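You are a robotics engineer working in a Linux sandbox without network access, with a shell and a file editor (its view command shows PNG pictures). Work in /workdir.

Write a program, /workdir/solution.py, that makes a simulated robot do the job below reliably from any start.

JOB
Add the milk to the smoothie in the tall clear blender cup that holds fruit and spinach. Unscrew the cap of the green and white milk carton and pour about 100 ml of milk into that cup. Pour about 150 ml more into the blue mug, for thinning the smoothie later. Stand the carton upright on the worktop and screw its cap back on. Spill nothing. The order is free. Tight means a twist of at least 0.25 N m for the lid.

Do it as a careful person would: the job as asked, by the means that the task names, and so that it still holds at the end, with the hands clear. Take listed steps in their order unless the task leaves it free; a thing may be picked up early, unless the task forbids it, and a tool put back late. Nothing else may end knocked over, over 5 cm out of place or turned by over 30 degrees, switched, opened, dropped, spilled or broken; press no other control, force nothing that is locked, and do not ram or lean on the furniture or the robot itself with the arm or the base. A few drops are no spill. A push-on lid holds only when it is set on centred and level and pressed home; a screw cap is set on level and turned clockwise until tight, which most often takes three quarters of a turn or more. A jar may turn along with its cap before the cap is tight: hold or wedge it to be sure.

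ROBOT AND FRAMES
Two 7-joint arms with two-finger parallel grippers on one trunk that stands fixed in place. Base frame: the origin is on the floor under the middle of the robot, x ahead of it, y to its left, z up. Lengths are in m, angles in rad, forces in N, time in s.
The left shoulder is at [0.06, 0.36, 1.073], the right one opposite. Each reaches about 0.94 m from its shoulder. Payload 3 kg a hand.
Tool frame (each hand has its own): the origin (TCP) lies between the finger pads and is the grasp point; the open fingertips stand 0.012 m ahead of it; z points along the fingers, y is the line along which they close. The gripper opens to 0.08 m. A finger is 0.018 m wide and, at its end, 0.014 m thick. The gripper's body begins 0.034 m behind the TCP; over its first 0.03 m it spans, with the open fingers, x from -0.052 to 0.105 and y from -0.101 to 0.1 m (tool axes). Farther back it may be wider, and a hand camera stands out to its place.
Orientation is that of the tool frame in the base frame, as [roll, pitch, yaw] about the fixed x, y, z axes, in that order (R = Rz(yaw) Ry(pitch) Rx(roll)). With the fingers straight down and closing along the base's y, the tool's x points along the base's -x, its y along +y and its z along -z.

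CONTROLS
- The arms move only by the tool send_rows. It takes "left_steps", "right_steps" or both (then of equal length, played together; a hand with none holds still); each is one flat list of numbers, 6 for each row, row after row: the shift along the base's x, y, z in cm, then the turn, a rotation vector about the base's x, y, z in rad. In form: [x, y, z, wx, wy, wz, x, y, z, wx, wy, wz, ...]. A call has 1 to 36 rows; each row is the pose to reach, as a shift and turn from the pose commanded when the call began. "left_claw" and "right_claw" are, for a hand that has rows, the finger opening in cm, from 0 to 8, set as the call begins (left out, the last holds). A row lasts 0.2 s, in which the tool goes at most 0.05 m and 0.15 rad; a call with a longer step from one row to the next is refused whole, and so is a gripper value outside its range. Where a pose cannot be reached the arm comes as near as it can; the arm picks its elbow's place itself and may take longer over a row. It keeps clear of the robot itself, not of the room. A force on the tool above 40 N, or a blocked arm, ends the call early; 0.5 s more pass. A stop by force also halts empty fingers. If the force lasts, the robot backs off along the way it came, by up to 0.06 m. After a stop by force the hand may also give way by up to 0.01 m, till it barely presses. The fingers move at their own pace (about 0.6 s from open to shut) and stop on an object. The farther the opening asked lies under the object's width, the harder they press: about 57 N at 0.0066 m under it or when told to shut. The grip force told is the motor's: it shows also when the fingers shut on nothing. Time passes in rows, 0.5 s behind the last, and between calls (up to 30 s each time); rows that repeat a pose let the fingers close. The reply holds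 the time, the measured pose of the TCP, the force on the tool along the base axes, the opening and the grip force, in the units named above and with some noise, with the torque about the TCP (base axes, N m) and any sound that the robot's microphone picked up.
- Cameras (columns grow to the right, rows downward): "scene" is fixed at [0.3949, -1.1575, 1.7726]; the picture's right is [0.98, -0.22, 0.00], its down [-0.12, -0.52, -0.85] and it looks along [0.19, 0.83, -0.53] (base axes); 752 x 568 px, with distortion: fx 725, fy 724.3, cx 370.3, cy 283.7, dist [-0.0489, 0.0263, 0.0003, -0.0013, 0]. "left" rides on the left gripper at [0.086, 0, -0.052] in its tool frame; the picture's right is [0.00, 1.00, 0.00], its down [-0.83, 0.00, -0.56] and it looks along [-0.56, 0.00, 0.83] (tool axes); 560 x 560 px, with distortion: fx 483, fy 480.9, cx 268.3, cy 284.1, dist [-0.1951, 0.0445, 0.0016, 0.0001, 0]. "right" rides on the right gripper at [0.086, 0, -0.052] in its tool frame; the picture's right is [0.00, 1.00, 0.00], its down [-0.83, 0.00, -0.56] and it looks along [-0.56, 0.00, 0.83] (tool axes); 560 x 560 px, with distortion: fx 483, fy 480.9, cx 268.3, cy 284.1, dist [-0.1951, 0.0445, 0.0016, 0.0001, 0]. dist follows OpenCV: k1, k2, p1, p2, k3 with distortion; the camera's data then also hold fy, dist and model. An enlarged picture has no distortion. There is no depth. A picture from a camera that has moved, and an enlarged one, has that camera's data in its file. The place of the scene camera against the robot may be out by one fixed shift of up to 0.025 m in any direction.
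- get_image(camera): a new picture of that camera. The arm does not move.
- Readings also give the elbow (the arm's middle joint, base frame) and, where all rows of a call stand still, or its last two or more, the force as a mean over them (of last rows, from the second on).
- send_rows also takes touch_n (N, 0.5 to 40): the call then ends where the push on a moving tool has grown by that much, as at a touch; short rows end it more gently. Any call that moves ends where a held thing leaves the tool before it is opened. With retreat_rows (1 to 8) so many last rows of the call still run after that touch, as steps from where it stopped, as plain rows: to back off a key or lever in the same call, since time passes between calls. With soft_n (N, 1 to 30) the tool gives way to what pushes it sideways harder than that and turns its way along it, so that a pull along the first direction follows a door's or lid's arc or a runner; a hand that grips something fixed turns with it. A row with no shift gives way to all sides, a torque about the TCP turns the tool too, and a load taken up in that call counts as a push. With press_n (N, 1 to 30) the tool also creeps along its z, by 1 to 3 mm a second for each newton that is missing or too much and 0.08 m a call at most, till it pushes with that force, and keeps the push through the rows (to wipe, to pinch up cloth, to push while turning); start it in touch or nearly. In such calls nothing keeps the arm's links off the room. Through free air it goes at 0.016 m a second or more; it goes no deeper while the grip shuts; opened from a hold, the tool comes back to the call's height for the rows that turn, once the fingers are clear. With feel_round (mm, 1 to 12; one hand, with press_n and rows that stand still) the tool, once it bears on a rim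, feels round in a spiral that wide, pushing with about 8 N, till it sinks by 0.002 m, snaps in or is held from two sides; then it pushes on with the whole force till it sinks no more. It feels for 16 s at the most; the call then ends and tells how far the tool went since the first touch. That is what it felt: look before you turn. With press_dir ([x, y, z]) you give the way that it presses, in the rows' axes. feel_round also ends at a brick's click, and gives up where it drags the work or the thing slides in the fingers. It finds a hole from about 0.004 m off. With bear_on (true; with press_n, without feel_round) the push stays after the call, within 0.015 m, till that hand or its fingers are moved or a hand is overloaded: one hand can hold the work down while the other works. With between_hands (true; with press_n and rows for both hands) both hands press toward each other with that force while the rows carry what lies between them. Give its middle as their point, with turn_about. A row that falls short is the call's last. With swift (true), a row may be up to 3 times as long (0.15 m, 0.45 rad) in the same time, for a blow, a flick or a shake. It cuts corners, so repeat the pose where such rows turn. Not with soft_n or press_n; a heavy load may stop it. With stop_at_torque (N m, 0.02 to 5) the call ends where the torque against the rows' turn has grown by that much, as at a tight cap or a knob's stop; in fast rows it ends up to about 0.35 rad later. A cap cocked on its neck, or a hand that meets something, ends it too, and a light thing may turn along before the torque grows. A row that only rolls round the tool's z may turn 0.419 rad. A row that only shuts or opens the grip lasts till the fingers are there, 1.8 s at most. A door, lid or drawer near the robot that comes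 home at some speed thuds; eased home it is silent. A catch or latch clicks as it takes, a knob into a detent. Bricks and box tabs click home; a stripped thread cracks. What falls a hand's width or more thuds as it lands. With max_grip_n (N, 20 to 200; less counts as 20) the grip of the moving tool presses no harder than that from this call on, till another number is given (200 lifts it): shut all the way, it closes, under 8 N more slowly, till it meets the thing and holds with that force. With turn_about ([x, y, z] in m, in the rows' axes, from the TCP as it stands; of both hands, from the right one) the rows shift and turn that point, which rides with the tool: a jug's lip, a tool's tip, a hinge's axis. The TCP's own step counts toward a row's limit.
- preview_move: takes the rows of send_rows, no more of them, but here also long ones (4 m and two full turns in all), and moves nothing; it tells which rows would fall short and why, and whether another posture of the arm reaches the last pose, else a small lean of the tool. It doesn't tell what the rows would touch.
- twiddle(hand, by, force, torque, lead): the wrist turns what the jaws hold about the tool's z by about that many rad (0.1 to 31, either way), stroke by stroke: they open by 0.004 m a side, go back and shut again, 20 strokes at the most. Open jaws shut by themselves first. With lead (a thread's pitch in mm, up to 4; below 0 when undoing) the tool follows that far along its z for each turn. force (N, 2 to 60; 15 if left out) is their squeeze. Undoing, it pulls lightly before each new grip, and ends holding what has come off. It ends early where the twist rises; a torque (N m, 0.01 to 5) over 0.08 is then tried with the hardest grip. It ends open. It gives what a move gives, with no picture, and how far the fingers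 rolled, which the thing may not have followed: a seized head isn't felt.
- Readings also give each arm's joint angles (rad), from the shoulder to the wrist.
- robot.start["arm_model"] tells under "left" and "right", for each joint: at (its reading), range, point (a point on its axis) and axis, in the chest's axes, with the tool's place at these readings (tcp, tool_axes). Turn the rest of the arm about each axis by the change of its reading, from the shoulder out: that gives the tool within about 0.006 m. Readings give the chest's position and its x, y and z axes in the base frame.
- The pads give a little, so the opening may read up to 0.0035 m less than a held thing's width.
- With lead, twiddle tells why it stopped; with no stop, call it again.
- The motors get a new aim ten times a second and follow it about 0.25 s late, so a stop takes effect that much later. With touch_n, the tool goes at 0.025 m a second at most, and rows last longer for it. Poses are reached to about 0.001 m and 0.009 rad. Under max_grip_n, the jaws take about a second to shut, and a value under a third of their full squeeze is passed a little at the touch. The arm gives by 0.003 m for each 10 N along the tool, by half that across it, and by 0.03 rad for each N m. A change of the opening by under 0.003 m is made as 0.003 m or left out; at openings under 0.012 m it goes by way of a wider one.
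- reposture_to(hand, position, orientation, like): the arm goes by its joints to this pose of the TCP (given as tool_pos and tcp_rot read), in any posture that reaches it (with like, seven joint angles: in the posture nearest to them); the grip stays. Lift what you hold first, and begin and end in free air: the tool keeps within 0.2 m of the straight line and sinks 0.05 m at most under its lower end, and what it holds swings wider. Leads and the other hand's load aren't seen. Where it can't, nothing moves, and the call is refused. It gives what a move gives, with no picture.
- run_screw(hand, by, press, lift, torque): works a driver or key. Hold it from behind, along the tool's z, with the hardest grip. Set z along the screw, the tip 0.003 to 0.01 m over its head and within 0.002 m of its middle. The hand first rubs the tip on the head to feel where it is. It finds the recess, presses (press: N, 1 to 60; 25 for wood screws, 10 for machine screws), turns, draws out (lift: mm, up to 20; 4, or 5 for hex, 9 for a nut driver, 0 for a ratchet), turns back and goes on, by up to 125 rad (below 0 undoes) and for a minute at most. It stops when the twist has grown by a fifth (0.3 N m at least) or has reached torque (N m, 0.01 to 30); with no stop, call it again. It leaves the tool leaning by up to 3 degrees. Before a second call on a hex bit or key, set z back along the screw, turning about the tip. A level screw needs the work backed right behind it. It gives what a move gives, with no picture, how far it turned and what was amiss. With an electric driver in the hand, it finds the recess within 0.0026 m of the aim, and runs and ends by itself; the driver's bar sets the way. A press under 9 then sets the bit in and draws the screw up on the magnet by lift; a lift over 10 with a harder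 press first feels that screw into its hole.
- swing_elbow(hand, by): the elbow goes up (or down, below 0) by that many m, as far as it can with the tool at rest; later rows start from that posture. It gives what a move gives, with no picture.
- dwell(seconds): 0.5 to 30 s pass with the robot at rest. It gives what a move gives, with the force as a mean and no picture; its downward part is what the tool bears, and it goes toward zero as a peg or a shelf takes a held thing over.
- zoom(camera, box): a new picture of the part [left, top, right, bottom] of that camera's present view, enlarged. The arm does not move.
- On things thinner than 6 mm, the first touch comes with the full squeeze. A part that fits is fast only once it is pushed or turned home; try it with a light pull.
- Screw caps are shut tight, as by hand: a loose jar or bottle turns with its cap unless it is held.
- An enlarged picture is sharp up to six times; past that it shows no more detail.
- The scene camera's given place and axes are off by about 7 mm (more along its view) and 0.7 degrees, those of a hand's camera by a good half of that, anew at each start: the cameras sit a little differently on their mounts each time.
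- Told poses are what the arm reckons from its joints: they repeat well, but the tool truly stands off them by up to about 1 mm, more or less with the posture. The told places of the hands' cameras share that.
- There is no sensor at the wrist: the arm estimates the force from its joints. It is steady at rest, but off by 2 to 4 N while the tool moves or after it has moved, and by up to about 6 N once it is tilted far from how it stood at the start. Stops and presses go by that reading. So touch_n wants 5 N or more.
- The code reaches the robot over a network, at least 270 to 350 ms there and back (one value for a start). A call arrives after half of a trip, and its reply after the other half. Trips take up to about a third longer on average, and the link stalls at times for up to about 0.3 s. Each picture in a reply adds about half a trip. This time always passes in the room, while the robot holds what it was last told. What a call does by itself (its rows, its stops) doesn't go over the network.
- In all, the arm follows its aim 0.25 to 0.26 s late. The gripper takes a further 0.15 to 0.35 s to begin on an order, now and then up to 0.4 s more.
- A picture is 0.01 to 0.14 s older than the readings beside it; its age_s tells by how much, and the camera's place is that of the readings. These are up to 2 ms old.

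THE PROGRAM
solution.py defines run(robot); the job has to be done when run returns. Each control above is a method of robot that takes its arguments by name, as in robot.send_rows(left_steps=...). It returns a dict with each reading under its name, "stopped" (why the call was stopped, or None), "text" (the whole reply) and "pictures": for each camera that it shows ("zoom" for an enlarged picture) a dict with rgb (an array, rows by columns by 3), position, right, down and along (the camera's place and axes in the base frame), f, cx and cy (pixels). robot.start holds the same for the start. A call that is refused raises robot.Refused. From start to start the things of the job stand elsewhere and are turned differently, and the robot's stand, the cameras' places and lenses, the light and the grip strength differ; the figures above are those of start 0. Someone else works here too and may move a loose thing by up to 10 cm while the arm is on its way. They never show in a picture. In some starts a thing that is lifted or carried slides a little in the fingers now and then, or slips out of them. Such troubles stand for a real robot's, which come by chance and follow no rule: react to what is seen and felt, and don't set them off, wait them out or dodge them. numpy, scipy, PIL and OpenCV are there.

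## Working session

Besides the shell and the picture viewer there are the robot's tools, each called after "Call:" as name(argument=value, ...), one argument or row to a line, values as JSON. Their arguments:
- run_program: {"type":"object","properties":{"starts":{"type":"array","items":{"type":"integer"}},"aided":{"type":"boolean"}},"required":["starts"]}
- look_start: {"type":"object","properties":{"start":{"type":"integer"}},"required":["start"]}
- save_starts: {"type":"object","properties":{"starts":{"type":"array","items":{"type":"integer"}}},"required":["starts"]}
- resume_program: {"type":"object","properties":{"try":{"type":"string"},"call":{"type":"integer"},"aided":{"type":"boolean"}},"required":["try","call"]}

Start 0 reads:
t: 0.0
left_tool_pos: [0.4105, -0.0004, 1.3431]
left_tcp_rot: [3.14, 0.0, -3.141]
left_force: [0.0, 0.0, 0.0]
left_wrist_torque: [0.0, 0.0, 0.0]
left_width: 0.08
left_grip_force: 0.0
left_joint angles: [0.691, -0.089, 0.099, 1.466, 0.009, 1.766, 0.794]
left_elbow: [0.096, 0.319, 1.395]
right_tool_pos: [0.42, -0.3172, 1.2923]
right_tcp_rot: [-3.141, 0.0, -3.141]
right_force: [0.0, 0.0, 0.0]
right_wrist_torque: [0.0, 0.0, 0.0]
right_width: 0.08
right_grip_force: 0.0
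right_joint angles: [0.01, -0.571, 0.072, 2.053, 0.038, 1.658, 0.075]
right_elbow: [-0.0419, -0.3549, 1.3829]
chest position: [0.0001, -0.0001, 1.0731]
chest axes: [[1.0, 0.0, 0.0], [0.0, 1.0, 0.0], [0.0, 0.0, 1.0]]
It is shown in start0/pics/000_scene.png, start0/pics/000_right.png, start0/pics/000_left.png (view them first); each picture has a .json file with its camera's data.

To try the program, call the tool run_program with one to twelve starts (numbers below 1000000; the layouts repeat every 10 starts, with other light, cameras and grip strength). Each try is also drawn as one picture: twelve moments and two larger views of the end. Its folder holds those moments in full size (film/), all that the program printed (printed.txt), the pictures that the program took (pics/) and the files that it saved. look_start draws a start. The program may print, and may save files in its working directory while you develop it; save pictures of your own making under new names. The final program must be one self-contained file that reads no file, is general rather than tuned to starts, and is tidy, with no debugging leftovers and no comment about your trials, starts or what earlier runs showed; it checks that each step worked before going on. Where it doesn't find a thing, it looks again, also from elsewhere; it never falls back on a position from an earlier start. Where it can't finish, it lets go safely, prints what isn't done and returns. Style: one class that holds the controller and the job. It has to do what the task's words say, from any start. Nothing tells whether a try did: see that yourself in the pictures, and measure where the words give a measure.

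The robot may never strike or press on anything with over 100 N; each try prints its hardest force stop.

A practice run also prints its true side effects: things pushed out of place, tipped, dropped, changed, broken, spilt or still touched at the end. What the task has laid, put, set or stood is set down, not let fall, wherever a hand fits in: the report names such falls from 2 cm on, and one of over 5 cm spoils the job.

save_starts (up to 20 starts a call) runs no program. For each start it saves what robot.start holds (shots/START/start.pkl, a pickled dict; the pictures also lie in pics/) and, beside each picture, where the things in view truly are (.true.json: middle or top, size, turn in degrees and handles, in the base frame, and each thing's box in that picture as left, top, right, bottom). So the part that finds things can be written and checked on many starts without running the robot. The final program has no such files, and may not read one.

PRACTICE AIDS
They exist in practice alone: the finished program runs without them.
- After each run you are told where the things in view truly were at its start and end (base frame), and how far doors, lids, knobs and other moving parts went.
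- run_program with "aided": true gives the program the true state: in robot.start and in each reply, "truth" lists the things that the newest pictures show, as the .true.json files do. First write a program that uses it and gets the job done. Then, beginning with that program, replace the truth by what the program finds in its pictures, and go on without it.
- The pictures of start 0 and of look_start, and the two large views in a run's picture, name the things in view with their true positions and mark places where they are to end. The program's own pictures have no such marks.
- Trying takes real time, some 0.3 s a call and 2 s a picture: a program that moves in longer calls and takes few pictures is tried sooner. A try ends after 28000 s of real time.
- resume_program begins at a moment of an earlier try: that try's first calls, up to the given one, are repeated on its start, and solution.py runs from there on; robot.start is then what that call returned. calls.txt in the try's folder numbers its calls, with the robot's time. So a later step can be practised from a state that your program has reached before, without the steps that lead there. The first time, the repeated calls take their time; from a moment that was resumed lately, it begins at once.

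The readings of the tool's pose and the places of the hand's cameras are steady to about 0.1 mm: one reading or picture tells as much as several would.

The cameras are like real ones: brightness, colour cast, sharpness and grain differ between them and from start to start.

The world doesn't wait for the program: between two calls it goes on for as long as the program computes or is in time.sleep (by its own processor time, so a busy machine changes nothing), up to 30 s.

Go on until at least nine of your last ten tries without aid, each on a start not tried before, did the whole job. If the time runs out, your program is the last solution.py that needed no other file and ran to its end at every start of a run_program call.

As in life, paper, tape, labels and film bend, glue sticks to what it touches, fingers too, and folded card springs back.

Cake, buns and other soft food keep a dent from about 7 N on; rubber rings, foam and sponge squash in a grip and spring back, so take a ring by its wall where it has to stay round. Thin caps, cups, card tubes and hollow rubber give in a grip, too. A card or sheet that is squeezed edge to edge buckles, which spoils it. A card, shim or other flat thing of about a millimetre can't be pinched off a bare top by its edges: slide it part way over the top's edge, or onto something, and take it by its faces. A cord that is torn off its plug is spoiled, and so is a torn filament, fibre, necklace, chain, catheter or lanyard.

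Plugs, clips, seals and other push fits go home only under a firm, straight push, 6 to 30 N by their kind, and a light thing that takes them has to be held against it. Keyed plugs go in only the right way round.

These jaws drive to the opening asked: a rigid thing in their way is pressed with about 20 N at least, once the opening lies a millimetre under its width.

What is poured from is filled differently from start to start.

```bash
cd /workdir; ls -laR . | head -50; cat start0/pics/*.json; nproc; free -g; python3 -c "import cv2, scipy, numpy; print(cv2.__version__, scipy.__version__, numpy.__version__)"; python3 --version
```

```text
.:
total 16
drwxr-xr-x  4 agent agent 4096 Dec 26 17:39 .
drwxr-xr-x 22 root  root  4096 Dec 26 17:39 ..
drwxr-xr-x  2 agent agent 4096 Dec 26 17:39 pics
drwxr-xr-x  3 agent agent 4096 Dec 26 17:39 start0

./pics:
total 8
drwxr-xr-x 2 agent agent 4096 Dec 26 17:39 .
drwxr-xr-x 4 agent agent 4096 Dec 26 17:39 ..

./start0:
total 12
drwxr-xr-x 3 agent agent 4096 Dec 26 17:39 .
drwxr-xr-x 4 agent agent 4096 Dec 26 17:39 ..
drwxr-xr-x 2 agent agent 4096 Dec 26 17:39 pics

./start0/pics:
total 1224
drwxr-xr-x 2 agent agent   4096 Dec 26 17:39 .
drwxr-xr-x 3 agent agent   4096 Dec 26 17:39 ..
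-rw-r--r-- 1 agent agent    275 Jan  1  1970 000_left.json
-rw-r--r-- 1 agent agent 370230 Jan  1  1970 000_left.png
-rw-r--r-- 1 agent agent    274 Jan  1  1970 000_right.json
-rw-r--r-- 1 agent agent 361139 Jan  1  1970 000_right.png
-rw-r--r-- 1 agent agent    278 Jan  1  1970 000_scene.json
-rw-r--r-- 1 agent agent 492495 Jan  1  1970 000_scene.png
{"position": [0.3242, -0.0017, 1.3948], "right": [0.0002, 1.0, -0.0009], "down": [0.8275, 0.0003, 0.5614], "along": [0.5614, -0.0008, -0.8275], "f": 483.0, "cx": 268.3, "cy": 284.1, "fy": 480.9, "dist": [-0.1951, 0.0445, 0.0016, 0.0001, 0], "model": "radial", "age_s": 0.085}{"position": [0.3336, -0.3174, 1.3444], "right": [0.0012, 1.0, -0.0012], "down": [0.827, -0.0002, 0.5621], "along": [0.5621, -0.0017, -0.827], "f": 483.0, "cx": 268.3, "cy": 284.1, "fy": 480.9, "dist": [-0.1951, 0.0445, 0.0016, 0.0001, 0], "model": "radial", "age_s": 0.093}{"position": [0.3949, -1.1575, 1.7726], "right": [0.9757, -0.2192, 0.0], "down": [-0.1165, -0.5184, -0.8472], "along": [0.1857, 0.8266, -0.5313], "f": 725.0, "cx": 370.3, "cy": 283.7, "fy": 724.3, "dist": [-0.0489, 0.0263, 0.0003, -0.0013, 0], "model": "radial", "age_s": 0.114}2
               total        used        free      shared  buff/cache   available
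Mem:               3           0           3           0           0           3
Swap:              0           0           0
4.12.0 1.16.1 2.3.5
Python 3.13.15
```

View /workdir/start0/pics/000_scene.png

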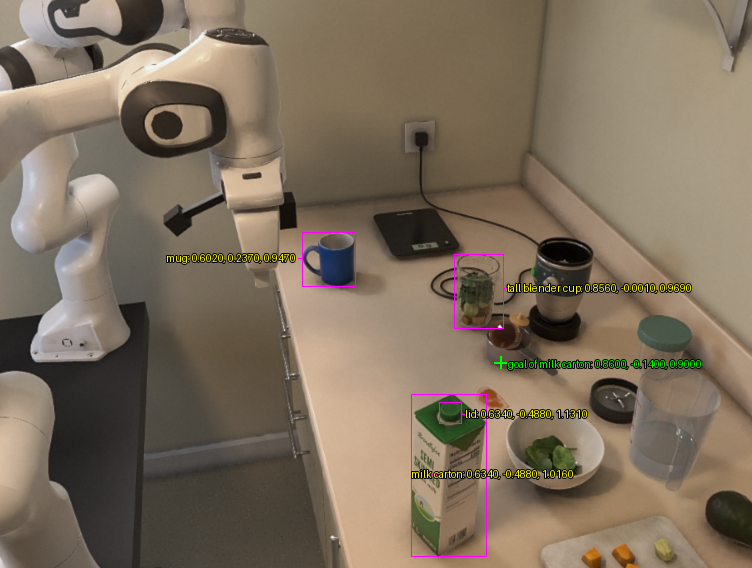

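View /workdir/start0/pics/000_right.png

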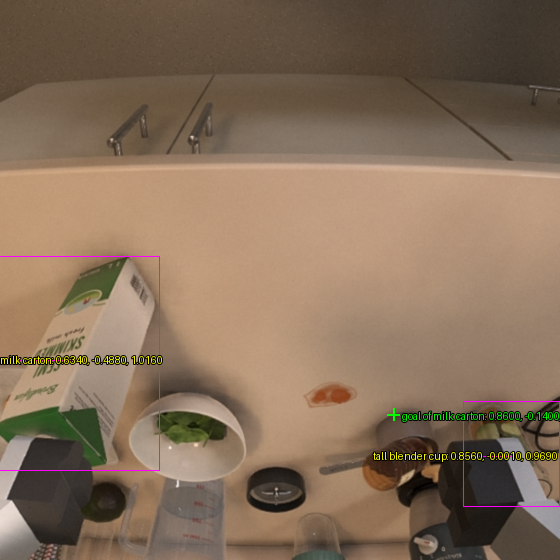

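View /workdir/start0/pics/000_left.png

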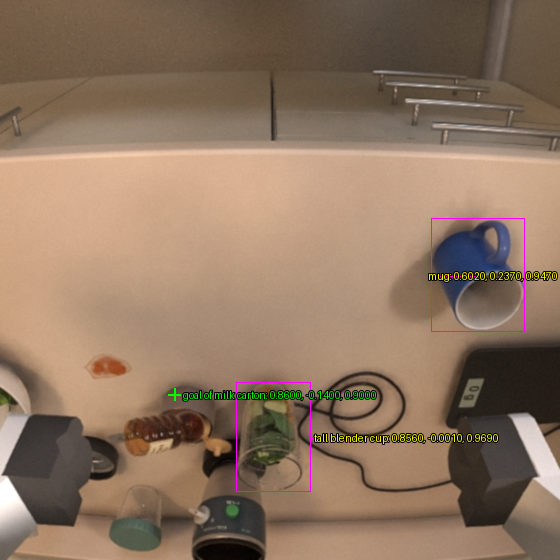

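Call:
save_starts(
  starts=[0,1,2,3,4,5,6,7,8,9,10,11,12,13,14,15,16,17,18,19],
)

```text
shots/0: start.pkl, pics/000_scene.true.json, pics/000_right.true.json, pics/000_left.true.json
shots/1: start.pkl, pics/000_scene.true.json, pics/000_right.true.json, pics/000_left.true.json
shots/2: start.pkl, pics/000_scene.true.json, pics/000_right.true.json, pics/000_left.true.json
shots/3: start.pkl, pics/000_scene.true.json, pics/000_right.true.json, pics/000_left.true.json
shots/4: start.pkl, pics/000_scene.true.json, pics/000_right.true.json, pics/000_left.true.json
shots/5: start.pkl, pics/000_scene.true.json, pics/000_right.true.json, pics/000_left.true.json
shots/6: start.pkl, pics/000_scene.true.json, pics/000_right.true.json, pics/000_left.true.json
shots/7: start.pkl, pics/000_scene.true.json, pics/000_right.true.json, pics/000_left.true.json
shots/8: start.pkl, pics/000_scene.true.json, pics/000_right.true.json, pics/000_left.true.json
shots/9: start.pkl, pics/000_scene.true.json, pics/000_right.true.json, pics/000_left.true.json
shots/10: start.pkl, pics/000_scene.true.json, pics/000_right.true.json, pics/000_left.true.json
shots/11: start.pkl, pics/000_scene.true.json, pics/000_right.true.json, pics/000_left.true.json
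shots/12: start.pkl, pics/000_scene.true.json, pics/000_right.true.json, pics/000_left.true.json
shots/13: start.pkl, pics/000_scene.true.json, pics/000_right.true.json, pics/000_left.true.json
shots/14: start.pkl, pics/000_scene.true.json, pics/000_right.true.json, pics/000_left.true.json
shots/15: start.pkl, pics/000_scene.true.json, pics/000_right.true.json, pics/000_left.true.json
shots/16: start.pkl, pics/000_scene.true.json, pics/000_right.true.json, pics/000_left.true.json
shots/17: start.pkl, pics/000_scene.true.json, pics/000_right.true.json, pics/000_left.true.json
shots/18: start.pkl, pics/000_scene.true.json, pics/000_right.true.json, pics/000_left.true.json
shots/19: start.pkl, pics/000_scene.true.json, pics/000_right.true.json, pics/000_left.true.json
```

```bash
cd /workdir; ls -R shots/0; cat shots/0/pics/000_scene.true.json; echo; python3 -c "
import pickle
s=pickle.load(open('shots/0/start.pkl','rb'))
for k,v in s.items():
    if k=='pictures':
        for c,p in v.items(): print(c,{a:(b if a!='rgb' else b.shape) for a,b in p.items()})
    else: print(repr(k),repr(v))
"
```

```text
shots/0:
pics
start.pkl

shots/0/pics:
000_left.json
000_left.png
000_left.true.json
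000_right.json
000_right.png
000_right.true.json
000_scene.json
000_scene.png
000_scene.true.json
{"time_s": 0.0, "things": [{"name": "milk carton", "centre": [0.634, -0.488, 1.016], "size": [0.069, 0.069, 0.233], "yaw": -69.0, "tilt": 0, "foot_top_z": [0.9, 1.133], "box": [411, 394, 486, 556]}, {"name": "tall blender cup", "centre": [0.856, -0.001, 0.969], "size": [0.095, 0.095, 0.138], "yaw": -75.0, "tilt": 0, "foot_top_z": [0.9, 1.038], "box": [454, 254, 503, 328]}, {"name": "mug", "centre": [0.602, 0.237, 0.947], "size": [0.116, 0.078, 0.095], "yaw": 173.0, "tilt": 0, "foot_top_z": [0.9, 0.995], "handles": [[0.549, 0.243, 0.955]], "box": [302, 232, 355, 286]}, {"name": "worktop", "top": [0.86, -0.14, 0.9], "size": [1.48, 0.71], "yaw": -90.0}, {"name": "lid", "centre": [0.634, -0.488, 1.131], "size": [0.027, 0.027, 0.011], "yaw": -69.0, "tilt": 0, "foot_top_z": [1.125, 1.136], "box": [439, 402, 461, 423]}]}
'stopped' None
'text' 't: 0.0\nleft_tool_pos: [0.4105, -0.0004, 1.3431]\nleft_tcp_rot: [3.14, 0.0, -3.141]\nleft_force: [0.0, 0.0, 0.0]\nleft_wrist_torque: [0.0, 0.0, 0.0]\nleft_width: 0.08\nleft_grip_force: 0.0\nleft_joint angles: [0.691, -0.089, 0.099, 1.466, 0.009, 1.766, 0.794]\nleft_elbow: [0.096, 0.319, 1.395]\nright_tool_pos: [0.42, -0.3172, 1.2923]\nright_tcp_rot: [-3.141, 0.0, -3.141]\nright_force: [0.0, 0.0, 0.0]\nright_wrist_torque: [0.0, 0.0, 0.0]\nright_width: 0.08\nright_grip_force: 0.0\nright_joint angles: [0.01, -0.571, 0.072, 2.053, 0.038, 1.658, 0.075]\nright_elbow: [-0.0419, -0.3549, 1.3829]\nchest position: [0.0001, -0.0001, 1.0731]\nchest axes: [[1.0, 0.0, 0.0], [0.0, 1.0, 0.0], [0.0, 0.0, 1.0]]'
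't' 0.0
'left_tool_pos' [0.4105, -0.0004, 1.3431]
'left_tcp_rot' [3.14, 0.0, -3.141]
'left_force' [0.0, 0.0, 0.0]
'left_wrist_torque' [0.0, 0.0, 0.0]
'left_width' 0.08
'left_grip_force' 0.0
'left_joint angles' [0.691, -0.089, 0.099, 1.466, 0.009, 1.766, 0.794]
'left_elbow' [0.096, 0.319, 1.395]
'right_tool_pos' [0.42, -0.3172, 1.2923]
'right_tcp_rot' [-3.141, 0.0, -3.141]
'right_force' [0.0, 0.0, 0.0]
'right_wrist_torque' [0.0, 0.0, 0.0]
'right_width' 0.08
'right_grip_force' 0.0
'right_joint angles' [0.01, -0.571, 0.072, 2.053, 0.038, 1.658, 0.075]
'right_elbow' [-0.0419, -0.3549, 1.3829]
'chest position' [0.0001, -0.0001, 1.0731]
'chest axes' [[1.0, 0.0, 0.0], [0.0, 1.0, 0.0], [0.0, 0.0, 1.0]]
scene {'position': array([ 0.3949, -1.1575,  1.7726]), 'right': array([ 0.9757, -0.2192,  0.    ]), 'down': array([-0.1165, -0.5184, -0.8472]), 'along': array([ 0.1857,  0.8266, -0.5313]), 'f': 725.0, 'cx': 370.3, 'cy': 283.7, 'fy': 724.3, 'dist': array([-0.0489,  0.0263,  0.0003, -0.0013,  0.    ]), 'model': 'radial', 'age_s': 0.114, 'rgb': (568, 752, 3)}
right {'position': array([ 0.3336, -0.3174,  1.3444]), 'right': array([ 0.0012,  1.    , -0.0012]), 'down': array([ 8.270e-01, -2.000e-04,  5.621e-01]), 'along': array([ 0.5621, -0.0017, -0.827 ]), 'f': 483.0, 'cx': 268.3, 'cy': 284.1, 'fy': 480.9, 'dist': array([-1.951e-01,  4.450e-02,  1.600e-03,  1.000e-04,  0.000e+00]), 'model': 'radial', 'age_s': 0.093, 'rgb': (560, 560, 3)}
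left {'position': array([ 0.3242, -0.0017,  1.3948]), 'right': array([ 2.e-04,  1.e+00, -9.e-04]), 'down': array([8.275e-01, 3.000e-04, 5.614e-01]), 'along': array([ 5.614e-01, -8.000e-04, -8.275e-01]), 'f': 483.0, 'cx': 268.3, 'cy': 284.1, 'fy': 480.9, 'dist': array([-1.951e-01,  4.450e-02,  1.600e-03,  1.000e-04,  0.000e+00]), 'model': 'radial', 'age_s': 0.085, 'rgb': (560, 560, 3)}
'arm_model' {'left': {'at': [0.6915, -0.08919, 0.09983, 1.46538, 0.00873, 1.7661, 0.79343], 'range': [[-2.86234, 2.86234], [-1.72788, 1.72788], [-2.86234, 2.86234], [0.10472, 3.03687], [-2.86234, 2.86234], [-0.57596, 3.12414], [-3.64774, 2.07694]], 'point': [[0.06, 0.36, 0.0], [0.06, 0.36, 0.0], [0.0383, 0.3779, 0.3147], [0.0961, 0.3195, 0.3221], [0.3489, 0.0619, 0.4771], [0.3489, 0.0619, 0.4771], [0.4106, -0.0006, 0.37]], 'axis': [[0.0, 0.0, -1.0], [0.6377, 0.7703, 0.0], [0.0686, -0.0568, -0.996], [0.711, 0.7032, 0.0089], [-0.6888, 0.6988, -0.193], [0.7122, 0.702, 0.0003], [0.0006, -0.001, 1.0]], 'slides': [False, False, False, False, False, False, False], 'tcp': [0.4105, -0.0005, 0.27], 'tool_axes': [[-1.0, -0.0008, 0.0006], [-0.0008, 1.0, 0.001], [-0.0006, 0.001, -1.0]]}, 'right': {'at': [0.011, -0.57125, 0.07208, 2.05286, 0.03927, 1.65876, 0.0754], 'range': [[-2.86234, 2.86234], [-1.72788, 1.72788], [-2.86234, 2.86234], [0.10472, 3.03687], [-2.86234, 2.86234], [-0.57596, 3.12414], [-3.64774, 2.07694]], 'point': [[0.06, -0.36, 0.0], [0.06, -0.36, 0.0], [-0.1108, -0.3619, 0.2658], [-0.0417, -0.3552, 0.3103], [0.3323, -0.3238, 0.4262], [0.3323, -0.3238, 0.4262], [0.4201, -0.3172, 0.3192]], 'axis': [[0.0, 0.0, 1.0], [-0.0109, 0.9999, 0.0], [-0.5406, -0.0059, 0.8413], [-0.0715, 0.9967, -0.039], [0.9933, 0.0747, 0.0878], [-0.075, 0.9972, 0.0001], [0.0, 0.0001, -1.0]], 'slides': [False, False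, False, False, False, False, False], 'tcp': [0.42, -0.3172, 0.2192], 'tool_axes': [[-1.0, 0.0004, 0.0], [0.0004, 1.0, 0.0001], [0.0, 0.0001, -1.0]]}}
```

```bash
cd /workdir; python3 -c "
import json,pickle
for i in range(20):
    t=json.load(open(f'shots/{i}/pics/000_scene.true.json'))
    s=pickle.load(open(f'shots/{i}/start.pkl','rb'))
    print(i, s['left_tool_pos'], s['right_tool_pos'], s['pictures']['scene']['position'], s['pictures']['scene']['along'], s['chest position'])
    for th in t['things']:
        print('    ',{k:v for k,v in th.items() if k not in('tilt',)})
"
python3 -c "
from PIL import Image
for b in range(0,20,4):
    W=Image.new('RGB',(752*2,568*2))
    for j in range(4):
        W.paste(Image.open(f'shots/{b+j}/pics/000_scene.png'),((j%2)*752,(j//2)*568))
    W.save(f'pics/m{b}.png')
"
```

```text
0 [0.4105, -0.0004, 1.3431] [0.42, -0.3172, 1.2923] [ 0.3949 -1.1575  1.7726] [ 0.1857  0.8266 -0.5313] [0.0001, -0.0001, 1.0731]
     {'name': 'milk carton', 'centre': [0.634, -0.488, 1.016], 'size': [0.069, 0.069, 0.233], 'yaw': -69.0, 'foot_top_z': [0.9, 1.133], 'box': [411, 394, 486, 556]}
     {'name': 'tall blender cup', 'centre': [0.856, -0.001, 0.969], 'size': [0.095, 0.095, 0.138], 'yaw': -75.0, 'foot_top_z': [0.9, 1.038], 'box': [454, 254, 503, 328]}
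     {'name': 'mug', 'centre': [0.602, 0.237, 0.947], 'size': [0.116, 0.078, 0.095], 'yaw': 173.0, 'foot_top_z': [0.9, 0.995], 'handles': [[0.549, 0.243, 0.955]], 'box': [302, 232, 355, 286]}
     {'name': 'worktop', 'top': [0.86, -0.14, 0.9], 'size': [1.48, 0.71], 'yaw': -90.0}
     {'name': 'lid', 'centre': [0.634, -0.488, 1.131], 'size': [0.027, 0.027, 0.011], 'yaw': -69.0, 'foot_top_z': [1.125, 1.136], 'box': [439, 402, 461, 423]}
1 [0.4765, 0.2792, 1.3686] [0.4623, -0.146, 1.3187] [0.8634 0.503  1.7968] [-0.3051 -0.54   -0.7844] [-0.0002, -0.0, 1.073]
     {'name': 'milk carton', 'centre': [0.691, -0.01, 1.016], 'size': [0.069, 0.069, 0.233], 'yaw': -154.0, 'foot_top_z': [0.9, 1.133], 'box': [269, 261, 341, 394]}
     {'name': 'tall blender cup', 'centre': [0.856, 0.049, 0.969], 'size': [0.095, 0.095, 0.138], 'yaw': -75.0, 'foot_top_z': [0.9, 1.038], 'box': [181, 376, 253, 464]}
     {'name': 'mug', 'centre': [0.67, 0.264, 0.947], 'size': [0.116, 0.078, 0.095], 'yaw': 65.0, 'foot_top_z': [0.9, 0.995], 'handles': [[0.692, 0.313, 0.955]], 'box': [384, 442, 445, 537]}
     {'name': 'worktop', 'top': [0.86, -0.09, 0.9], 'size': [1.48, 0.71], 'yaw': -90.0}
     {'name': 'lid', 'centre': [0.691, -0.01, 1.131], 'size': [0.027, 0.027, 0.011], 'yaw': -154.0, 'foot_top_z': [1.125, 1.136], 'box': [292, 273, 313, 293]}
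2 [0.4487, 0.2698, 1.2997] [0.542, -0.1265, 1.3277] [ 0.7318 -0.4972  1.5572] [-0.2068  0.8014 -0.5613] [0.0, -0.0002, 1.0731]
     {'name': 'milk carton', 'centre': [0.634, -0.011, 1.016], 'size': [0.069, 0.069, 0.233], 'yaw': 57.0, 'foot_top_z': [0.9, 1.133], 'box': [334, 338, 438, 562]}
     {'name': 'tall blender cup', 'centre': [0.806, 0.099, 0.969], 'size': [0.095, 0.095, 0.138], 'yaw': -75.0, 'foot_top_z': [0.9, 1.038], 'box': [522, 364, 617, 498]}
     {'name': 'mug', 'centre': [0.575, 0.43, 0.947], 'size': [0.116, 0.078, 0.095], 'yaw': 18.0, 'foot_top_z': [0.9, 0.995], 'handles': [[0.626, 0.447, 0.955]], 'box': [379, 227, 453, 304]}
     {'name': 'worktop', 'top': [0.81, -0.04, 0.9], 'size': [1.48, 0.71], 'yaw': -90.0}
     {'name': 'lid', 'centre': [0.634, -0.011, 1.131], 'size': [0.027, 0.027, 0.011], 'yaw': 57.0, 'foot_top_z': [1.125, 1.136], 'box': [370, 348, 401, 377]}
3 [0.5875, 0.1601, 1.3014] [0.4393, -0.2057, 1.3752] [ 0.4228 -0.6066  1.605 ] [ 0.3039  0.7925 -0.5287] [0.0002, 0.0001, 1.0729]
     {'name': 'milk carton', 'centre': [0.679, -0.092, 1.016], 'size': [0.069, 0.069, 0.233], 'yaw': 26.0, 'foot_top_z': [0.9, 1.133], 'box': [390, 371, 485, 577]}
     {'name': 'tall blender cup', 'centre': [0.806, -0.002, 0.969], 'size': [0.095, 0.095, 0.138], 'yaw': -75.0, 'foot_top_z': [0.9, 1.038], 'box': [464, 361, 541, 477]}
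     {'name': 'mug', 'centre': [0.59, 0.08, 0.947], 'size': [0.116, 0.078, 0.095], 'yaw': 75.0, 'foot_top_z': [0.9, 0.995], 'handles': [[0.604, 0.132, 0.955]], 'box': [278, 394, 343, 495]}
     {'name': 'worktop', 'top': [0.81, -0.14, 0.9], 'size': [1.48, 0.71], 'yaw': -90.0}
     {'name': 'lid', 'centre': [0.679, -0.092, 1.131], 'size': [0.027, 0.027, 0.011], 'yaw': 26.0, 'foot_top_z': [1.125, 1.136], 'box': [425, 381, 452, 407]}
     {'name': 'spinach leaf', 'centre': [0.804, 0.028, 0.999], 'size': [0.036, 0.013, 0.008], 'yaw': 19.0, 'foot_top_z': [0.987, 1.01], 'box': [479, 388, 492, 396]}
     {'name': 'spinach leaf', 'centre': [0.806, 0.023, 1.0], 'size': [0.04, 0.022, 0.005], 'yaw': 31.0, 'foot_top_z': [0.983, 1.016], 'box': [481, 389, 496, 397]}
     {'name': 'spinach leaf', 'centre': [0.794, 0.004, 1.0], 'size': [0.05, 0.029, 0.008], 'yaw': -81.0, 'foot_top_z': [0.988, 1.011], 'box': [485, 395, 493, 400]}
     {'name': 'spinach leaf', 'centre': [0.809, -0.005, 1.008], 'size': [0.035, 0.027, 0.011], 'yaw': 46.0, 'foot_top_z': [0.996, 1.02], 'box': [489, 395, 511, 403]}
     {'name': 'spinach leaf', 'centre': [0.805, 0.016, 0.995], 'size': [0.049, 0.028, 0.01], 'yaw': 1.0, 'foot_top_z': [0.986, 1.004], 'box': [489, 394, 504, 399]}
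     {'name': 'spinach leaf', 'centre': [0.809, -0.021, 1.006], 'size': [0.039, 0.021, 0.009], 'yaw': -41.0, 'foot_top_z': [0.994, 1.018]}
     {'name': 'spinach leaf', 'centre': [0.821, 0.003, 0.994], 'size': [0.05, 0.029, 0.008], 'yaw': -117.0, 'foot_top_z': [0.985, 1.002]}
     {'name': 'spinach leaf', 'centre': [0.829, -0.004, 1.005], 'size': [0.041, 0.028, 0.018], 'yaw': 87.0, 'foot_top_z': [0.984, 1.025], 'box': [511, 391, 522, 400]}
     {'name': 'spinach leaf', 'centre': [0.824, -0.016, 1.005], 'size': [0.037, 0.023, 0.009], 'yaw': -7.0, 'foot_top_z': [0.994, 1.016]}
     {'name': 'spinach leaf', 'centre': [0.834, 0.006, 0.995], 'size': [0.05, 0.019, 0.011], 'yaw': 117.0, 'foot_top_z': [0.986, 1.004], 'box': [499, 392, 518, 401]}
4 [0.4103, 0.016, 1.3727] [0.4681, -0.3915, 1.3631] [ 0.5113 -0.7239  1.7307] [ 0.1323  0.7139 -0.6877] [0.0, 0.0001, 1.073]
     {'name': 'milk carton', 'centre': [0.64, -0.408, 1.016], 'size': [0.069, 0.069, 0.233], 'yaw': -39.0, 'foot_top_z': [0.9, 1.133], 'box': [389, 443, 472, 579]}
     {'name': 'tall blender cup', 'centre': [0.906, 0.049, 0.969], 'size': [0.095, 0.095, 0.138], 'yaw': -75.0, 'foot_top_z': [0.9, 1.038], 'box': [481, 239, 533, 314]}
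     {'name': 'mug', 'centre': [0.685, -0.02, 0.947], 'size': [0.116, 0.078, 0.095], 'yaw': 5.0, 'foot_top_z': [0.9, 0.995], 'handles': [[0.738, -0.015, 0.955]], 'box': [364, 296, 426, 362]}
     {'name': 'worktop', 'top': [0.91, -0.09, 0.9], 'size': [1.48, 0.71], 'yaw': -90.0}
     {'name': 'lid', 'centre': [0.64, -0.408, 1.131], 'size': [0.027, 0.027, 0.011], 'yaw': -39.0, 'foot_top_z': [1.125, 1.136], 'box': [420, 461, 445, 488]}
5 [0.4727, 0.1089, 1.3534] [0.4849, -0.3008, 1.2868] [ 0.711  -0.6956  1.65  ] [-0.2025  0.7688 -0.6066] [-0.0001, 0.0001, 1.073]
     {'name': 'milk carton', 'centre': [0.56, -0.295, 1.016], 'size': [0.069, 0.069, 0.233], 'yaw': -170.0, 'foot_top_z': [0.9, 1.133], 'box': [308, 410, 382, 574]}
     {'name': 'tall blender cup', 'centre': [0.856, 0.048, 0.969], 'size': [0.095, 0.095, 0.138], 'yaw': -75.0, 'foot_top_z': [0.9, 1.038], 'box': [574, 315, 644, 410]}
     {'name': 'mug', 'centre': [0.566, 0.334, 0.947], 'size': [0.116, 0.078, 0.095], 'yaw': 157.0, 'foot_top_z': [0.9, 0.995], 'handles': [[0.516, 0.355, 0.955]], 'box': [421, 222, 476, 282]}
     {'name': 'worktop', 'top': [0.86, -0.09, 0.9], 'size': [1.48, 0.71], 'yaw': -90.0}
     {'name': 'lid', 'centre': [0.56, -0.295, 1.131], 'size': [0.027, 0.027, 0.011], 'yaw': -170.0, 'foot_top_z': [1.125, 1.136], 'box': [333, 418, 359, 444]}
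6 [0.5934, 0.2293, 1.3123] [0.467, -0.2139, 1.3315] [-0.0176 -0.5566  1.3157] [ 0.7269  0.6568 -0.2007] [0.0, 0.0001, 1.073]
     {'name': 'milk carton', 'centre': [0.522, -0.236, 1.016], 'size': [0.069, 0.069, 0.233], 'yaw': -101.0, 'foot_top_z': [0.9, 1.133], 'box': [429, 335, 541, 577]}
     {'name': 'tall blender cup', 'centre': [0.856, 0.099, 0.969], 'size': [0.095, 0.095, 0.138], 'yaw': -75.0, 'foot_top_z': [0.9, 1.038], 'box': [392, 305, 454, 402]}
     {'name': 'mug', 'centre': [0.611, 0.283, 0.947], 'size': [0.116, 0.078, 0.095], 'yaw': 27.0, 'foot_top_z': [0.9, 0.995], 'handles': [[0.659, 0.308, 0.955]], 'box': [182, 345, 239, 424]}
     {'name': 'worktop', 'top': [0.86, -0.04, 0.9], 'size': [1.48, 0.71], 'yaw': -90.0}
     {'name': 'lid', 'centre': [0.522, -0.236, 1.131], 'size': [0.027, 0.027, 0.011], 'yaw': -101.0, 'foot_top_z': [1.125, 1.136], 'box': [471, 328, 503, 347]}
     {'name': 'spinach leaf', 'centre': [0.859, 0.095, 1.008], 'size': [0.035, 0.027, 0.011], 'yaw': 46.0, 'foot_top_z': [0.996, 1.02]}
     {'name': 'spinach leaf', 'centre': [0.859, 0.08, 1.006], 'size': [0.039, 0.021, 0.009], 'yaw': -41.0, 'foot_top_z': [0.994, 1.018]}
     {'name': 'spinach leaf', 'centre': [0.871, 0.103, 0.994], 'size': [0.05, 0.029, 0.008], 'yaw': -117.0, 'foot_top_z': [0.985, 1.002]}
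     {'name': 'spinach leaf', 'centre': [0.874, 0.084, 1.005], 'size': [0.037, 0.023, 0.009], 'yaw': -7.0, 'foot_top_z': [0.994, 1.016]}
     {'name': 'spinach leaf', 'centre': [0.879, 0.097, 1.005], 'size': [0.041, 0.028, 0.018], 'yaw': 87.0, 'foot_top_z': [0.984, 1.025]}
     {'name': 'spinach leaf', 'centre': [0.884, 0.107, 0.995], 'size': [0.05, 0.019, 0.011], 'yaw': 117.0, 'foot_top_z': [0.986, 1.004]}
7 [0.4765, 0.0947, 1.2678] [0.4345, -0.2918, 1.2867] [ 0.6737 -0.743   1.6093] [-0.0356  0.8054 -0.5917] [-0.0001, -0.0, 1.0731]
     {'name': 'milk carton', 'centre': [0.73, -0.347, 1.016], 'size': [0.069, 0.069, 0.233], 'yaw': 21.0, 'foot_top_z': [0.9, 1.133], 'box': [392, 418, 489, 576]}
     {'name': 'tall blender cup', 'centre': [0.906, -0.001, 0.969], 'size': [0.095, 0.095, 0.138], 'yaw': -75.0, 'foot_top_z': [0.9, 1.038], 'box': [512, 282, 580, 379]}
     {'name': 'mug', 'centre': [0.63, 0.272, 0.947], 'size': [0.116, 0.078, 0.095], 'yaw': -59.0, 'foot_top_z': [0.9, 0.995], 'handles': [[0.658, 0.226, 0.955]], 'box': [340, 208, 384, 271]}
     {'name': 'worktop', 'top': [0.91, -0.14, 0.9], 'size': [1.48, 0.71], 'yaw': -90.0}
     {'name': 'lid', 'centre': [0.73, -0.347, 1.131], 'size': [0.027, 0.027, 0.011], 'yaw': 21.0, 'foot_top_z': [1.125, 1.136], 'box': [426, 432, 456, 461]}
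8 [0.4977, 0.2194, 1.3423] [0.4524, -0.175, 1.3628] [ 0.9444 -0.5225  1.6777] [-0.4022  0.653  -0.6418] [0.0001, -0.0, 1.0731]
     {'name': 'milk carton', 'centre': [0.739, -0.186, 1.016], 'size': [0.069, 0.069, 0.233], 'yaw': 37.0, 'foot_top_z': [0.9, 1.133], 'box': [336, 414, 409, 575]}
     {'name': 'tall blender cup', 'centre': [0.856, 0.049, 0.969], 'size': [0.095, 0.095, 0.138], 'yaw': -75.0, 'foot_top_z': [0.9, 1.038], 'box': [505, 368, 581, 472]}
     {'name': 'mug', 'centre': [0.539, 0.308, 0.947], 'size': [0.116, 0.078, 0.095], 'yaw': -58.0, 'foot_top_z': [0.9, 0.995], 'handles': [[0.568, 0.262, 0.955]], 'box': [398, 224, 442, 289]}
     {'name': 'worktop', 'top': [0.86, -0.09, 0.9], 'size': [1.48, 0.71], 'yaw': -90.0}
     {'name': 'lid', 'centre': [0.739, -0.186, 1.131], 'size': [0.027, 0.027, 0.011], 'yaw': 37.0, 'foot_top_z': [1.125, 1.136], 'box': [359, 423, 385, 449]}
9 [0.5333, 0.2054, 1.2932] [0.5152, -0.214, 1.2826] [ 0.9863 -0.824   1.8659] [-0.3422  0.7071 -0.6188] [-0.0001, -0.0001, 1.0731]
     {'name': 'milk carton', 'centre': [0.635, -0.213, 1.016], 'size': [0.069, 0.069, 0.233], 'yaw': 84.0, 'foot_top_z': [0.9, 1.133], 'box': [317, 364, 382, 508]}
     {'name': 'tall blender cup', 'centre': [0.856, 0.048, 0.969], 'size': [0.095, 0.095, 0.138], 'yaw': -75.0, 'foot_top_z': [0.9, 1.038], 'box': [513, 345, 573, 430]}
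     {'name': 'mug', 'centre': [0.627, 0.307, 0.947], 'size': [0.116, 0.078, 0.095], 'yaw': 65.0, 'foot_top_z': [0.9, 0.995], 'handles': [[0.65, 0.356, 0.955]], 'box': [437, 255, 484, 314]}
     {'name': 'worktop', 'top': [0.86, -0.09, 0.9], 'size': [1.48, 0.71], 'yaw': -90.0}
     {'name': 'lid', 'centre': [0.635, -0.213, 1.131], 'size': [0.027, 0.027, 0.011], 'yaw': 84.0, 'foot_top_z': [1.125, 1.136], 'box': [340, 373, 359, 391]}
10 [0.4098, 0.0251, 1.3461] [0.4315, -0.4033, 1.2813] [-0.0066 -0.6718  1.3405] [ 0.7892  0.5749 -0.216 ] [-0.0001, -0.0, 1.0729]
     {'name': 'milk carton', 'centre': [0.634, -0.488, 1.016], 'size': [0.069, 0.069, 0.233], 'yaw': -69.0, 'foot_top_z': [0.9, 1.133], 'box': [538, 329, 626, 559]}
     {'name': 'tall blender cup', 'centre': [0.856, -0.001, 0.969], 'size': [0.095, 0.095, 0.138], 'yaw': -75.0, 'foot_top_z': [0.9, 1.038], 'box': [320, 299, 375, 385]}
     {'name': 'mug', 'centre': [0.602, 0.237, 0.947], 'size': [0.116, 0.078, 0.095], 'yaw': 173.0, 'foot_top_z': [0.9, 0.995], 'handles': [[0.549, 0.243, 0.955]], 'box': [100, 330, 171, 398]}
     {'name': 'worktop', 'top': [0.86, -0.14, 0.9], 'size': [1.48, 0.71], 'yaw': -90.0}
     {'name': 'lid', 'centre': [0.634, -0.488, 1.131], 'size': [0.027, 0.027, 0.011], 'yaw': -69.0, 'foot_top_z': [1.125, 1.136], 'box': [573, 323, 601, 341]}
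11 [0.5518, 0.2645, 1.3141] [0.5445, -0.2574, 1.3546] [-0.0676  0.0461  1.4969] [ 0.6572  0.3139 -0.6852] [-0.0003, -0.0, 1.0729]
     {'name': 'milk carton', 'centre': [0.691, -0.01, 1.016], 'size': [0.069, 0.069, 0.233], 'yaw': -154.0, 'foot_top_z': [0.9, 1.133], 'box': [500, 197, 566, 286]}
     {'name': 'tall blender cup', 'centre': [0.856, 0.049, 0.969], 'size': [0.095, 0.095, 0.138], 'yaw': -75.0, 'foot_top_z': [0.9, 1.038], 'box': [493, 192, 529, 244]}
     {'name': 'mug', 'centre': [0.67, 0.264, 0.947], 'size': [0.116, 0.078, 0.095], 'yaw': 65.0, 'foot_top_z': [0.9, 0.995], 'handles': [[0.692, 0.313, 0.955]], 'box': [403, 222, 441, 266]}
     {'name': 'worktop', 'top': [0.86, -0.09, 0.9], 'size': [1.48, 0.71], 'yaw': -90.0}
     {'name': 'lid', 'centre': [0.691, -0.01, 1.131], 'size': [0.027, 0.027, 0.011], 'yaw': -154.0, 'foot_top_z': [1.125, 1.136], 'box': [539, 195, 553, 206]}
12 [0.5506, 0.3472, 1.302] [0.5411, -0.2145, 1.34] [0.9672 0.5256 1.8083] [-0.455  -0.4808 -0.7495] [-0.0, -0.0002, 1.0731]
     {'name': 'milk carton', 'centre': [0.634, -0.011, 1.016], 'size': [0.069, 0.069, 0.233], 'yaw': 57.0, 'foot_top_z': [0.9, 1.133], 'box': [253, 256, 311, 380]}
     {'name': 'tall blender cup', 'centre': [0.806, 0.098, 0.969], 'size': [0.095, 0.095, 0.138], 'yaw': -75.0, 'foot_top_z': [0.9, 1.038], 'box': [195, 399, 266, 488]}
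     {'name': 'mug', 'centre': [0.575, 0.43, 0.947], 'size': [0.116, 0.078, 0.095], 'yaw': 18.0, 'foot_top_z': [0.9, 0.995], 'handles': [[0.626, 0.447, 0.955]], 'box': [491, 456, 560, 546]}
     {'name': 'worktop', 'top': [0.81, -0.04, 0.9], 'size': [1.48, 0.71], 'yaw': -90.0}
     {'name': 'lid', 'centre': [0.634, -0.011, 1.131], 'size': [0.027, 0.027, 0.011], 'yaw': 57.0, 'foot_top_z': [1.125, 1.136], 'box': [267, 262, 286, 280]}
13 [0.4675, 0.1291, 1.376] [0.4941, -0.3202, 1.3648] [ 0.7083 -0.5308  1.7899] [-0.1426  0.6571 -0.7402] [-0.0, -0.0, 1.073]
     {'name': 'milk carton', 'centre': [0.679, -0.092, 1.016], 'size': [0.069, 0.069, 0.233], 'yaw': 26.0, 'foot_top_z': [0.9, 1.133], 'box': [382, 381, 463, 531]}
     {'name': 'tall blender cup', 'centre': [0.806, -0.001, 0.969], 'size': [0.095, 0.095, 0.138], 'yaw': -75.0, 'foot_top_z': [0.9, 1.038], 'box': [492, 377, 573, 479]}
     {'name': 'mug', 'centre': [0.59, 0.08, 0.947], 'size': [0.116, 0.078, 0.095], 'yaw': 75.0, 'foot_top_z': [0.9, 0.995], 'handles': [[0.604, 0.132, 0.955]], 'box': [340, 327, 399, 414]}
     {'name': 'worktop', 'top': [0.81, -0.14, 0.9], 'size': [1.48, 0.71], 'yaw': -90.0}
     {'name': 'lid', 'centre': [0.679, -0.092, 1.131], 'size': [0.027, 0.027, 0.011], 'yaw': 26.0, 'foot_top_z': [1.125, 1.136], 'box': [411, 393, 437, 419]}
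14 [0.4095, 0.028, 1.3718] [0.5401, -0.4284, 1.2906] [ 0.6593 -0.8275  1.6473] [-0.0604  0.8076 -0.5867] [0.0001, -0.0, 1.073]
     {'name': 'milk carton', 'centre': [0.64, -0.408, 1.016], 'size': [0.069, 0.069, 0.233], 'yaw': -39.0, 'foot_top_z': [0.9, 1.133], 'box': [328, 428, 422, 576]}
     {'name': 'tall blender cup', 'centre': [0.906, 0.049, 0.969], 'size': [0.095, 0.095, 0.138], 'yaw': -75.0, 'foot_top_z': [0.9, 1.038], 'box': [524, 263, 584, 351]}
     {'name': 'mug', 'centre': [0.685, -0.02, 0.947], 'size': [0.116, 0.078, 0.095], 'yaw': 5.0, 'foot_top_z': [0.9, 0.995], 'handles': [[0.738, -0.015, 0.955]], 'box': [382, 305, 452, 378]}
     {'name': 'worktop', 'top': [0.91, -0.09, 0.9], 'size': [1.48, 0.71], 'yaw': -90.0}
     {'name': 'lid', 'centre': [0.64, -0.408, 1.131], 'size': [0.027, 0.027, 0.011], 'yaw': -39.0, 'foot_top_z': [1.125, 1.136], 'box': [361, 445, 388, 473]}
15 [0.461, 0.1511, 1.3567] [0.5268, -0.3052, 1.3244] [ 0.7912 -0.542   1.8073] [-0.2834  0.5862 -0.7589] [-0.0001, 0.0001, 1.0729]
     {'name': 'milk carton', 'centre': [0.56, -0.295, 1.016], 'size': [0.069, 0.069, 0.233], 'yaw': -170.0, 'foot_top_z': [0.9, 1.133], 'box': [251, 407, 331, 528]}
     {'name': 'tall blender cup', 'centre': [0.856, 0.048, 0.969], 'size': [0.095, 0.095, 0.138], 'yaw': -75.0, 'foot_top_z': [0.9, 1.038], 'box': [537, 331, 602, 412]}
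     {'name': 'mug', 'centre': [0.566, 0.334, 0.947], 'size': [0.116, 0.078, 0.095], 'yaw': 157.0, 'foot_top_z': [0.9, 0.995], 'handles': [[0.516, 0.355, 0.955]], 'box': [435, 199, 485, 257]}
     {'name': 'worktop', 'top': [0.86, -0.09, 0.9], 'size': [1.48, 0.71], 'yaw': -90.0}
     {'name': 'lid', 'centre': [0.56, -0.295, 1.131], 'size': [0.027, 0.027, 0.011], 'yaw': -170.0, 'foot_top_z': [1.125, 1.136], 'box': [274, 421, 297, 444]}
16 [0.4636, 0.1447, 1.283] [0.529, -0.3427, 1.3134] [-0.0135 -0.5682  1.3107] [ 0.7503  0.6382 -0.1726] [-0.0003, 0.0, 1.0733]
     {'name': 'milk carton', 'centre': [0.522, -0.236, 1.016], 'size': [0.069, 0.069, 0.233], 'yaw': -101.0, 'foot_top_z': [0.9, 1.133], 'box': [394, 356, 502, 577]}
     {'name': 'tall blender cup', 'centre': [0.856, 0.098, 0.969], 'size': [0.095, 0.095, 0.138], 'yaw': -75.0, 'foot_top_z': [0.9, 1.038], 'box': [360, 325, 422, 422]}
     {'name': 'mug', 'centre': [0.611, 0.283, 0.947], 'size': [0.116, 0.078, 0.095], 'yaw': 27.0, 'foot_top_z': [0.9, 0.995], 'handles': [[0.659, 0.308, 0.955]], 'box': [150, 366, 208, 446]}
     {'name': 'worktop', 'top': [0.86, -0.04, 0.9], 'size': [1.48, 0.71], 'yaw': -90.0}
     {'name': 'lid', 'centre': [0.522, -0.236, 1.131], 'size': [0.027, 0.027, 0.011], 'yaw': -101.0, 'foot_top_z': [1.125, 1.136], 'box': [433, 347, 464, 367]}
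17 [0.4676, 0.1287, 1.2935] [0.4197, -0.2446, 1.3774] [ 0.8965 -1.0081  1.8079] [-0.215   0.7835 -0.5831] [-0.0001, 0.0001, 1.073]
     {'name': 'milk carton', 'centre': [0.73, -0.347, 1.016], 'size': [0.069, 0.069, 0.233], 'yaw': 21.0, 'foot_top_z': [0.9, 1.133], 'box': [364, 387, 423, 532]}
     {'name': 'tall blender cup', 'centre': [0.906, -0.001, 0.969], 'size': [0.095, 0.095, 0.138], 'yaw': -75.0, 'foot_top_z': [0.9, 1.038], 'box': [511, 304, 568, 388]}
     {'name': 'mug', 'centre': [0.63, 0.272, 0.947], 'size': [0.116, 0.078, 0.095], 'yaw': -59.0, 'foot_top_z': [0.9, 0.995], 'handles': [[0.658, 0.226, 0.955]], 'box': [394, 222, 432, 278]}
     {'name': 'worktop', 'top': [0.91, -0.14, 0.9], 'size': [1.48, 0.71], 'yaw': -90.0}
     {'name': 'lid', 'centre': [0.73, -0.347, 1.131], 'size': [0.027, 0.027, 0.011], 'yaw': 21.0, 'foot_top_z': [1.125, 1.136], 'box': [382, 392, 403, 412]}
18 [0.4668, 0.1319, 1.3353] [0.5707, -0.2663, 1.3447] [ 0.905  -0.6099  1.6344] [-0.3135  0.7481 -0.5848] [-0.0, 0.0001, 1.0728]
     {'name': 'milk carton', 'centre': [0.739, -0.186, 1.016], 'size': [0.069, 0.069, 0.233], 'yaw': 37.0, 'foot_top_z': [0.9, 1.133], 'box': [350, 423, 441, 577]}
     {'name': 'tall blender cup', 'centre': [0.856, 0.049, 0.969], 'size': [0.095, 0.095, 0.138], 'yaw': -75.0, 'foot_top_z': [0.9, 1.038], 'box': [516, 366, 600, 484]}
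     {'name': 'mug', 'centre': [0.539, 0.308, 0.947], 'size': [0.116, 0.078, 0.095], 'yaw': -58.0, 'foot_top_z': [0.9, 0.995], 'handles': [[0.568, 0.262, 0.955]], 'box': [364, 232, 413, 304]}
     {'name': 'worktop', 'top': [0.86, -0.09, 0.9], 'size': [1.48, 0.71], 'yaw': -90.0}
     {'name': 'lid', 'centre': [0.739, -0.186, 1.131], 'size': [0.027, 0.027, 0.011], 'yaw': 37.0, 'foot_top_z': [1.125, 1.136], 'box': [379, 433, 409, 464]}
19 [0.5077, 0.1347, 1.3586] [0.5495, -0.3689, 1.3235] [0.9543 0.402  1.8358] [-0.3991 -0.4753 -0.7842] [-0.0, 0.0002, 1.073]
     {'name': 'milk carton', 'centre': [0.635, -0.213, 1.016], 'size': [0.069, 0.069, 0.233], 'yaw': 84.0, 'foot_top_z': [0.9, 1.133], 'box': [241, 211, 306, 326]}
     {'name': 'tall blender cup', 'centre': [0.856, 0.049, 0.969], 'size': [0.095, 0.095, 0.138], 'yaw': -75.0, 'foot_top_z': [0.9, 1.038], 'box': [214, 418, 282, 498]}
     {'name': 'mug', 'centre': [0.627, 0.307, 0.947], 'size': [0.116, 0.078, 0.095], 'yaw': 65.0, 'foot_top_z': [0.9, 0.995], 'handles': [[0.65, 0.356, 0.955]], 'box': [450, 450, 511, 537]}
     {'name': 'worktop', 'top': [0.86, -0.09, 0.9], 'size': [1.48, 0.71], 'yaw': -90.0}
     {'name': 'lid', 'centre': [0.635, -0.213, 1.131], 'size': [0.027, 0.027, 0.011], 'yaw': 84.0, 'foot_top_z': [1.125, 1.136], 'box': [258, 218, 275, 234]}
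```

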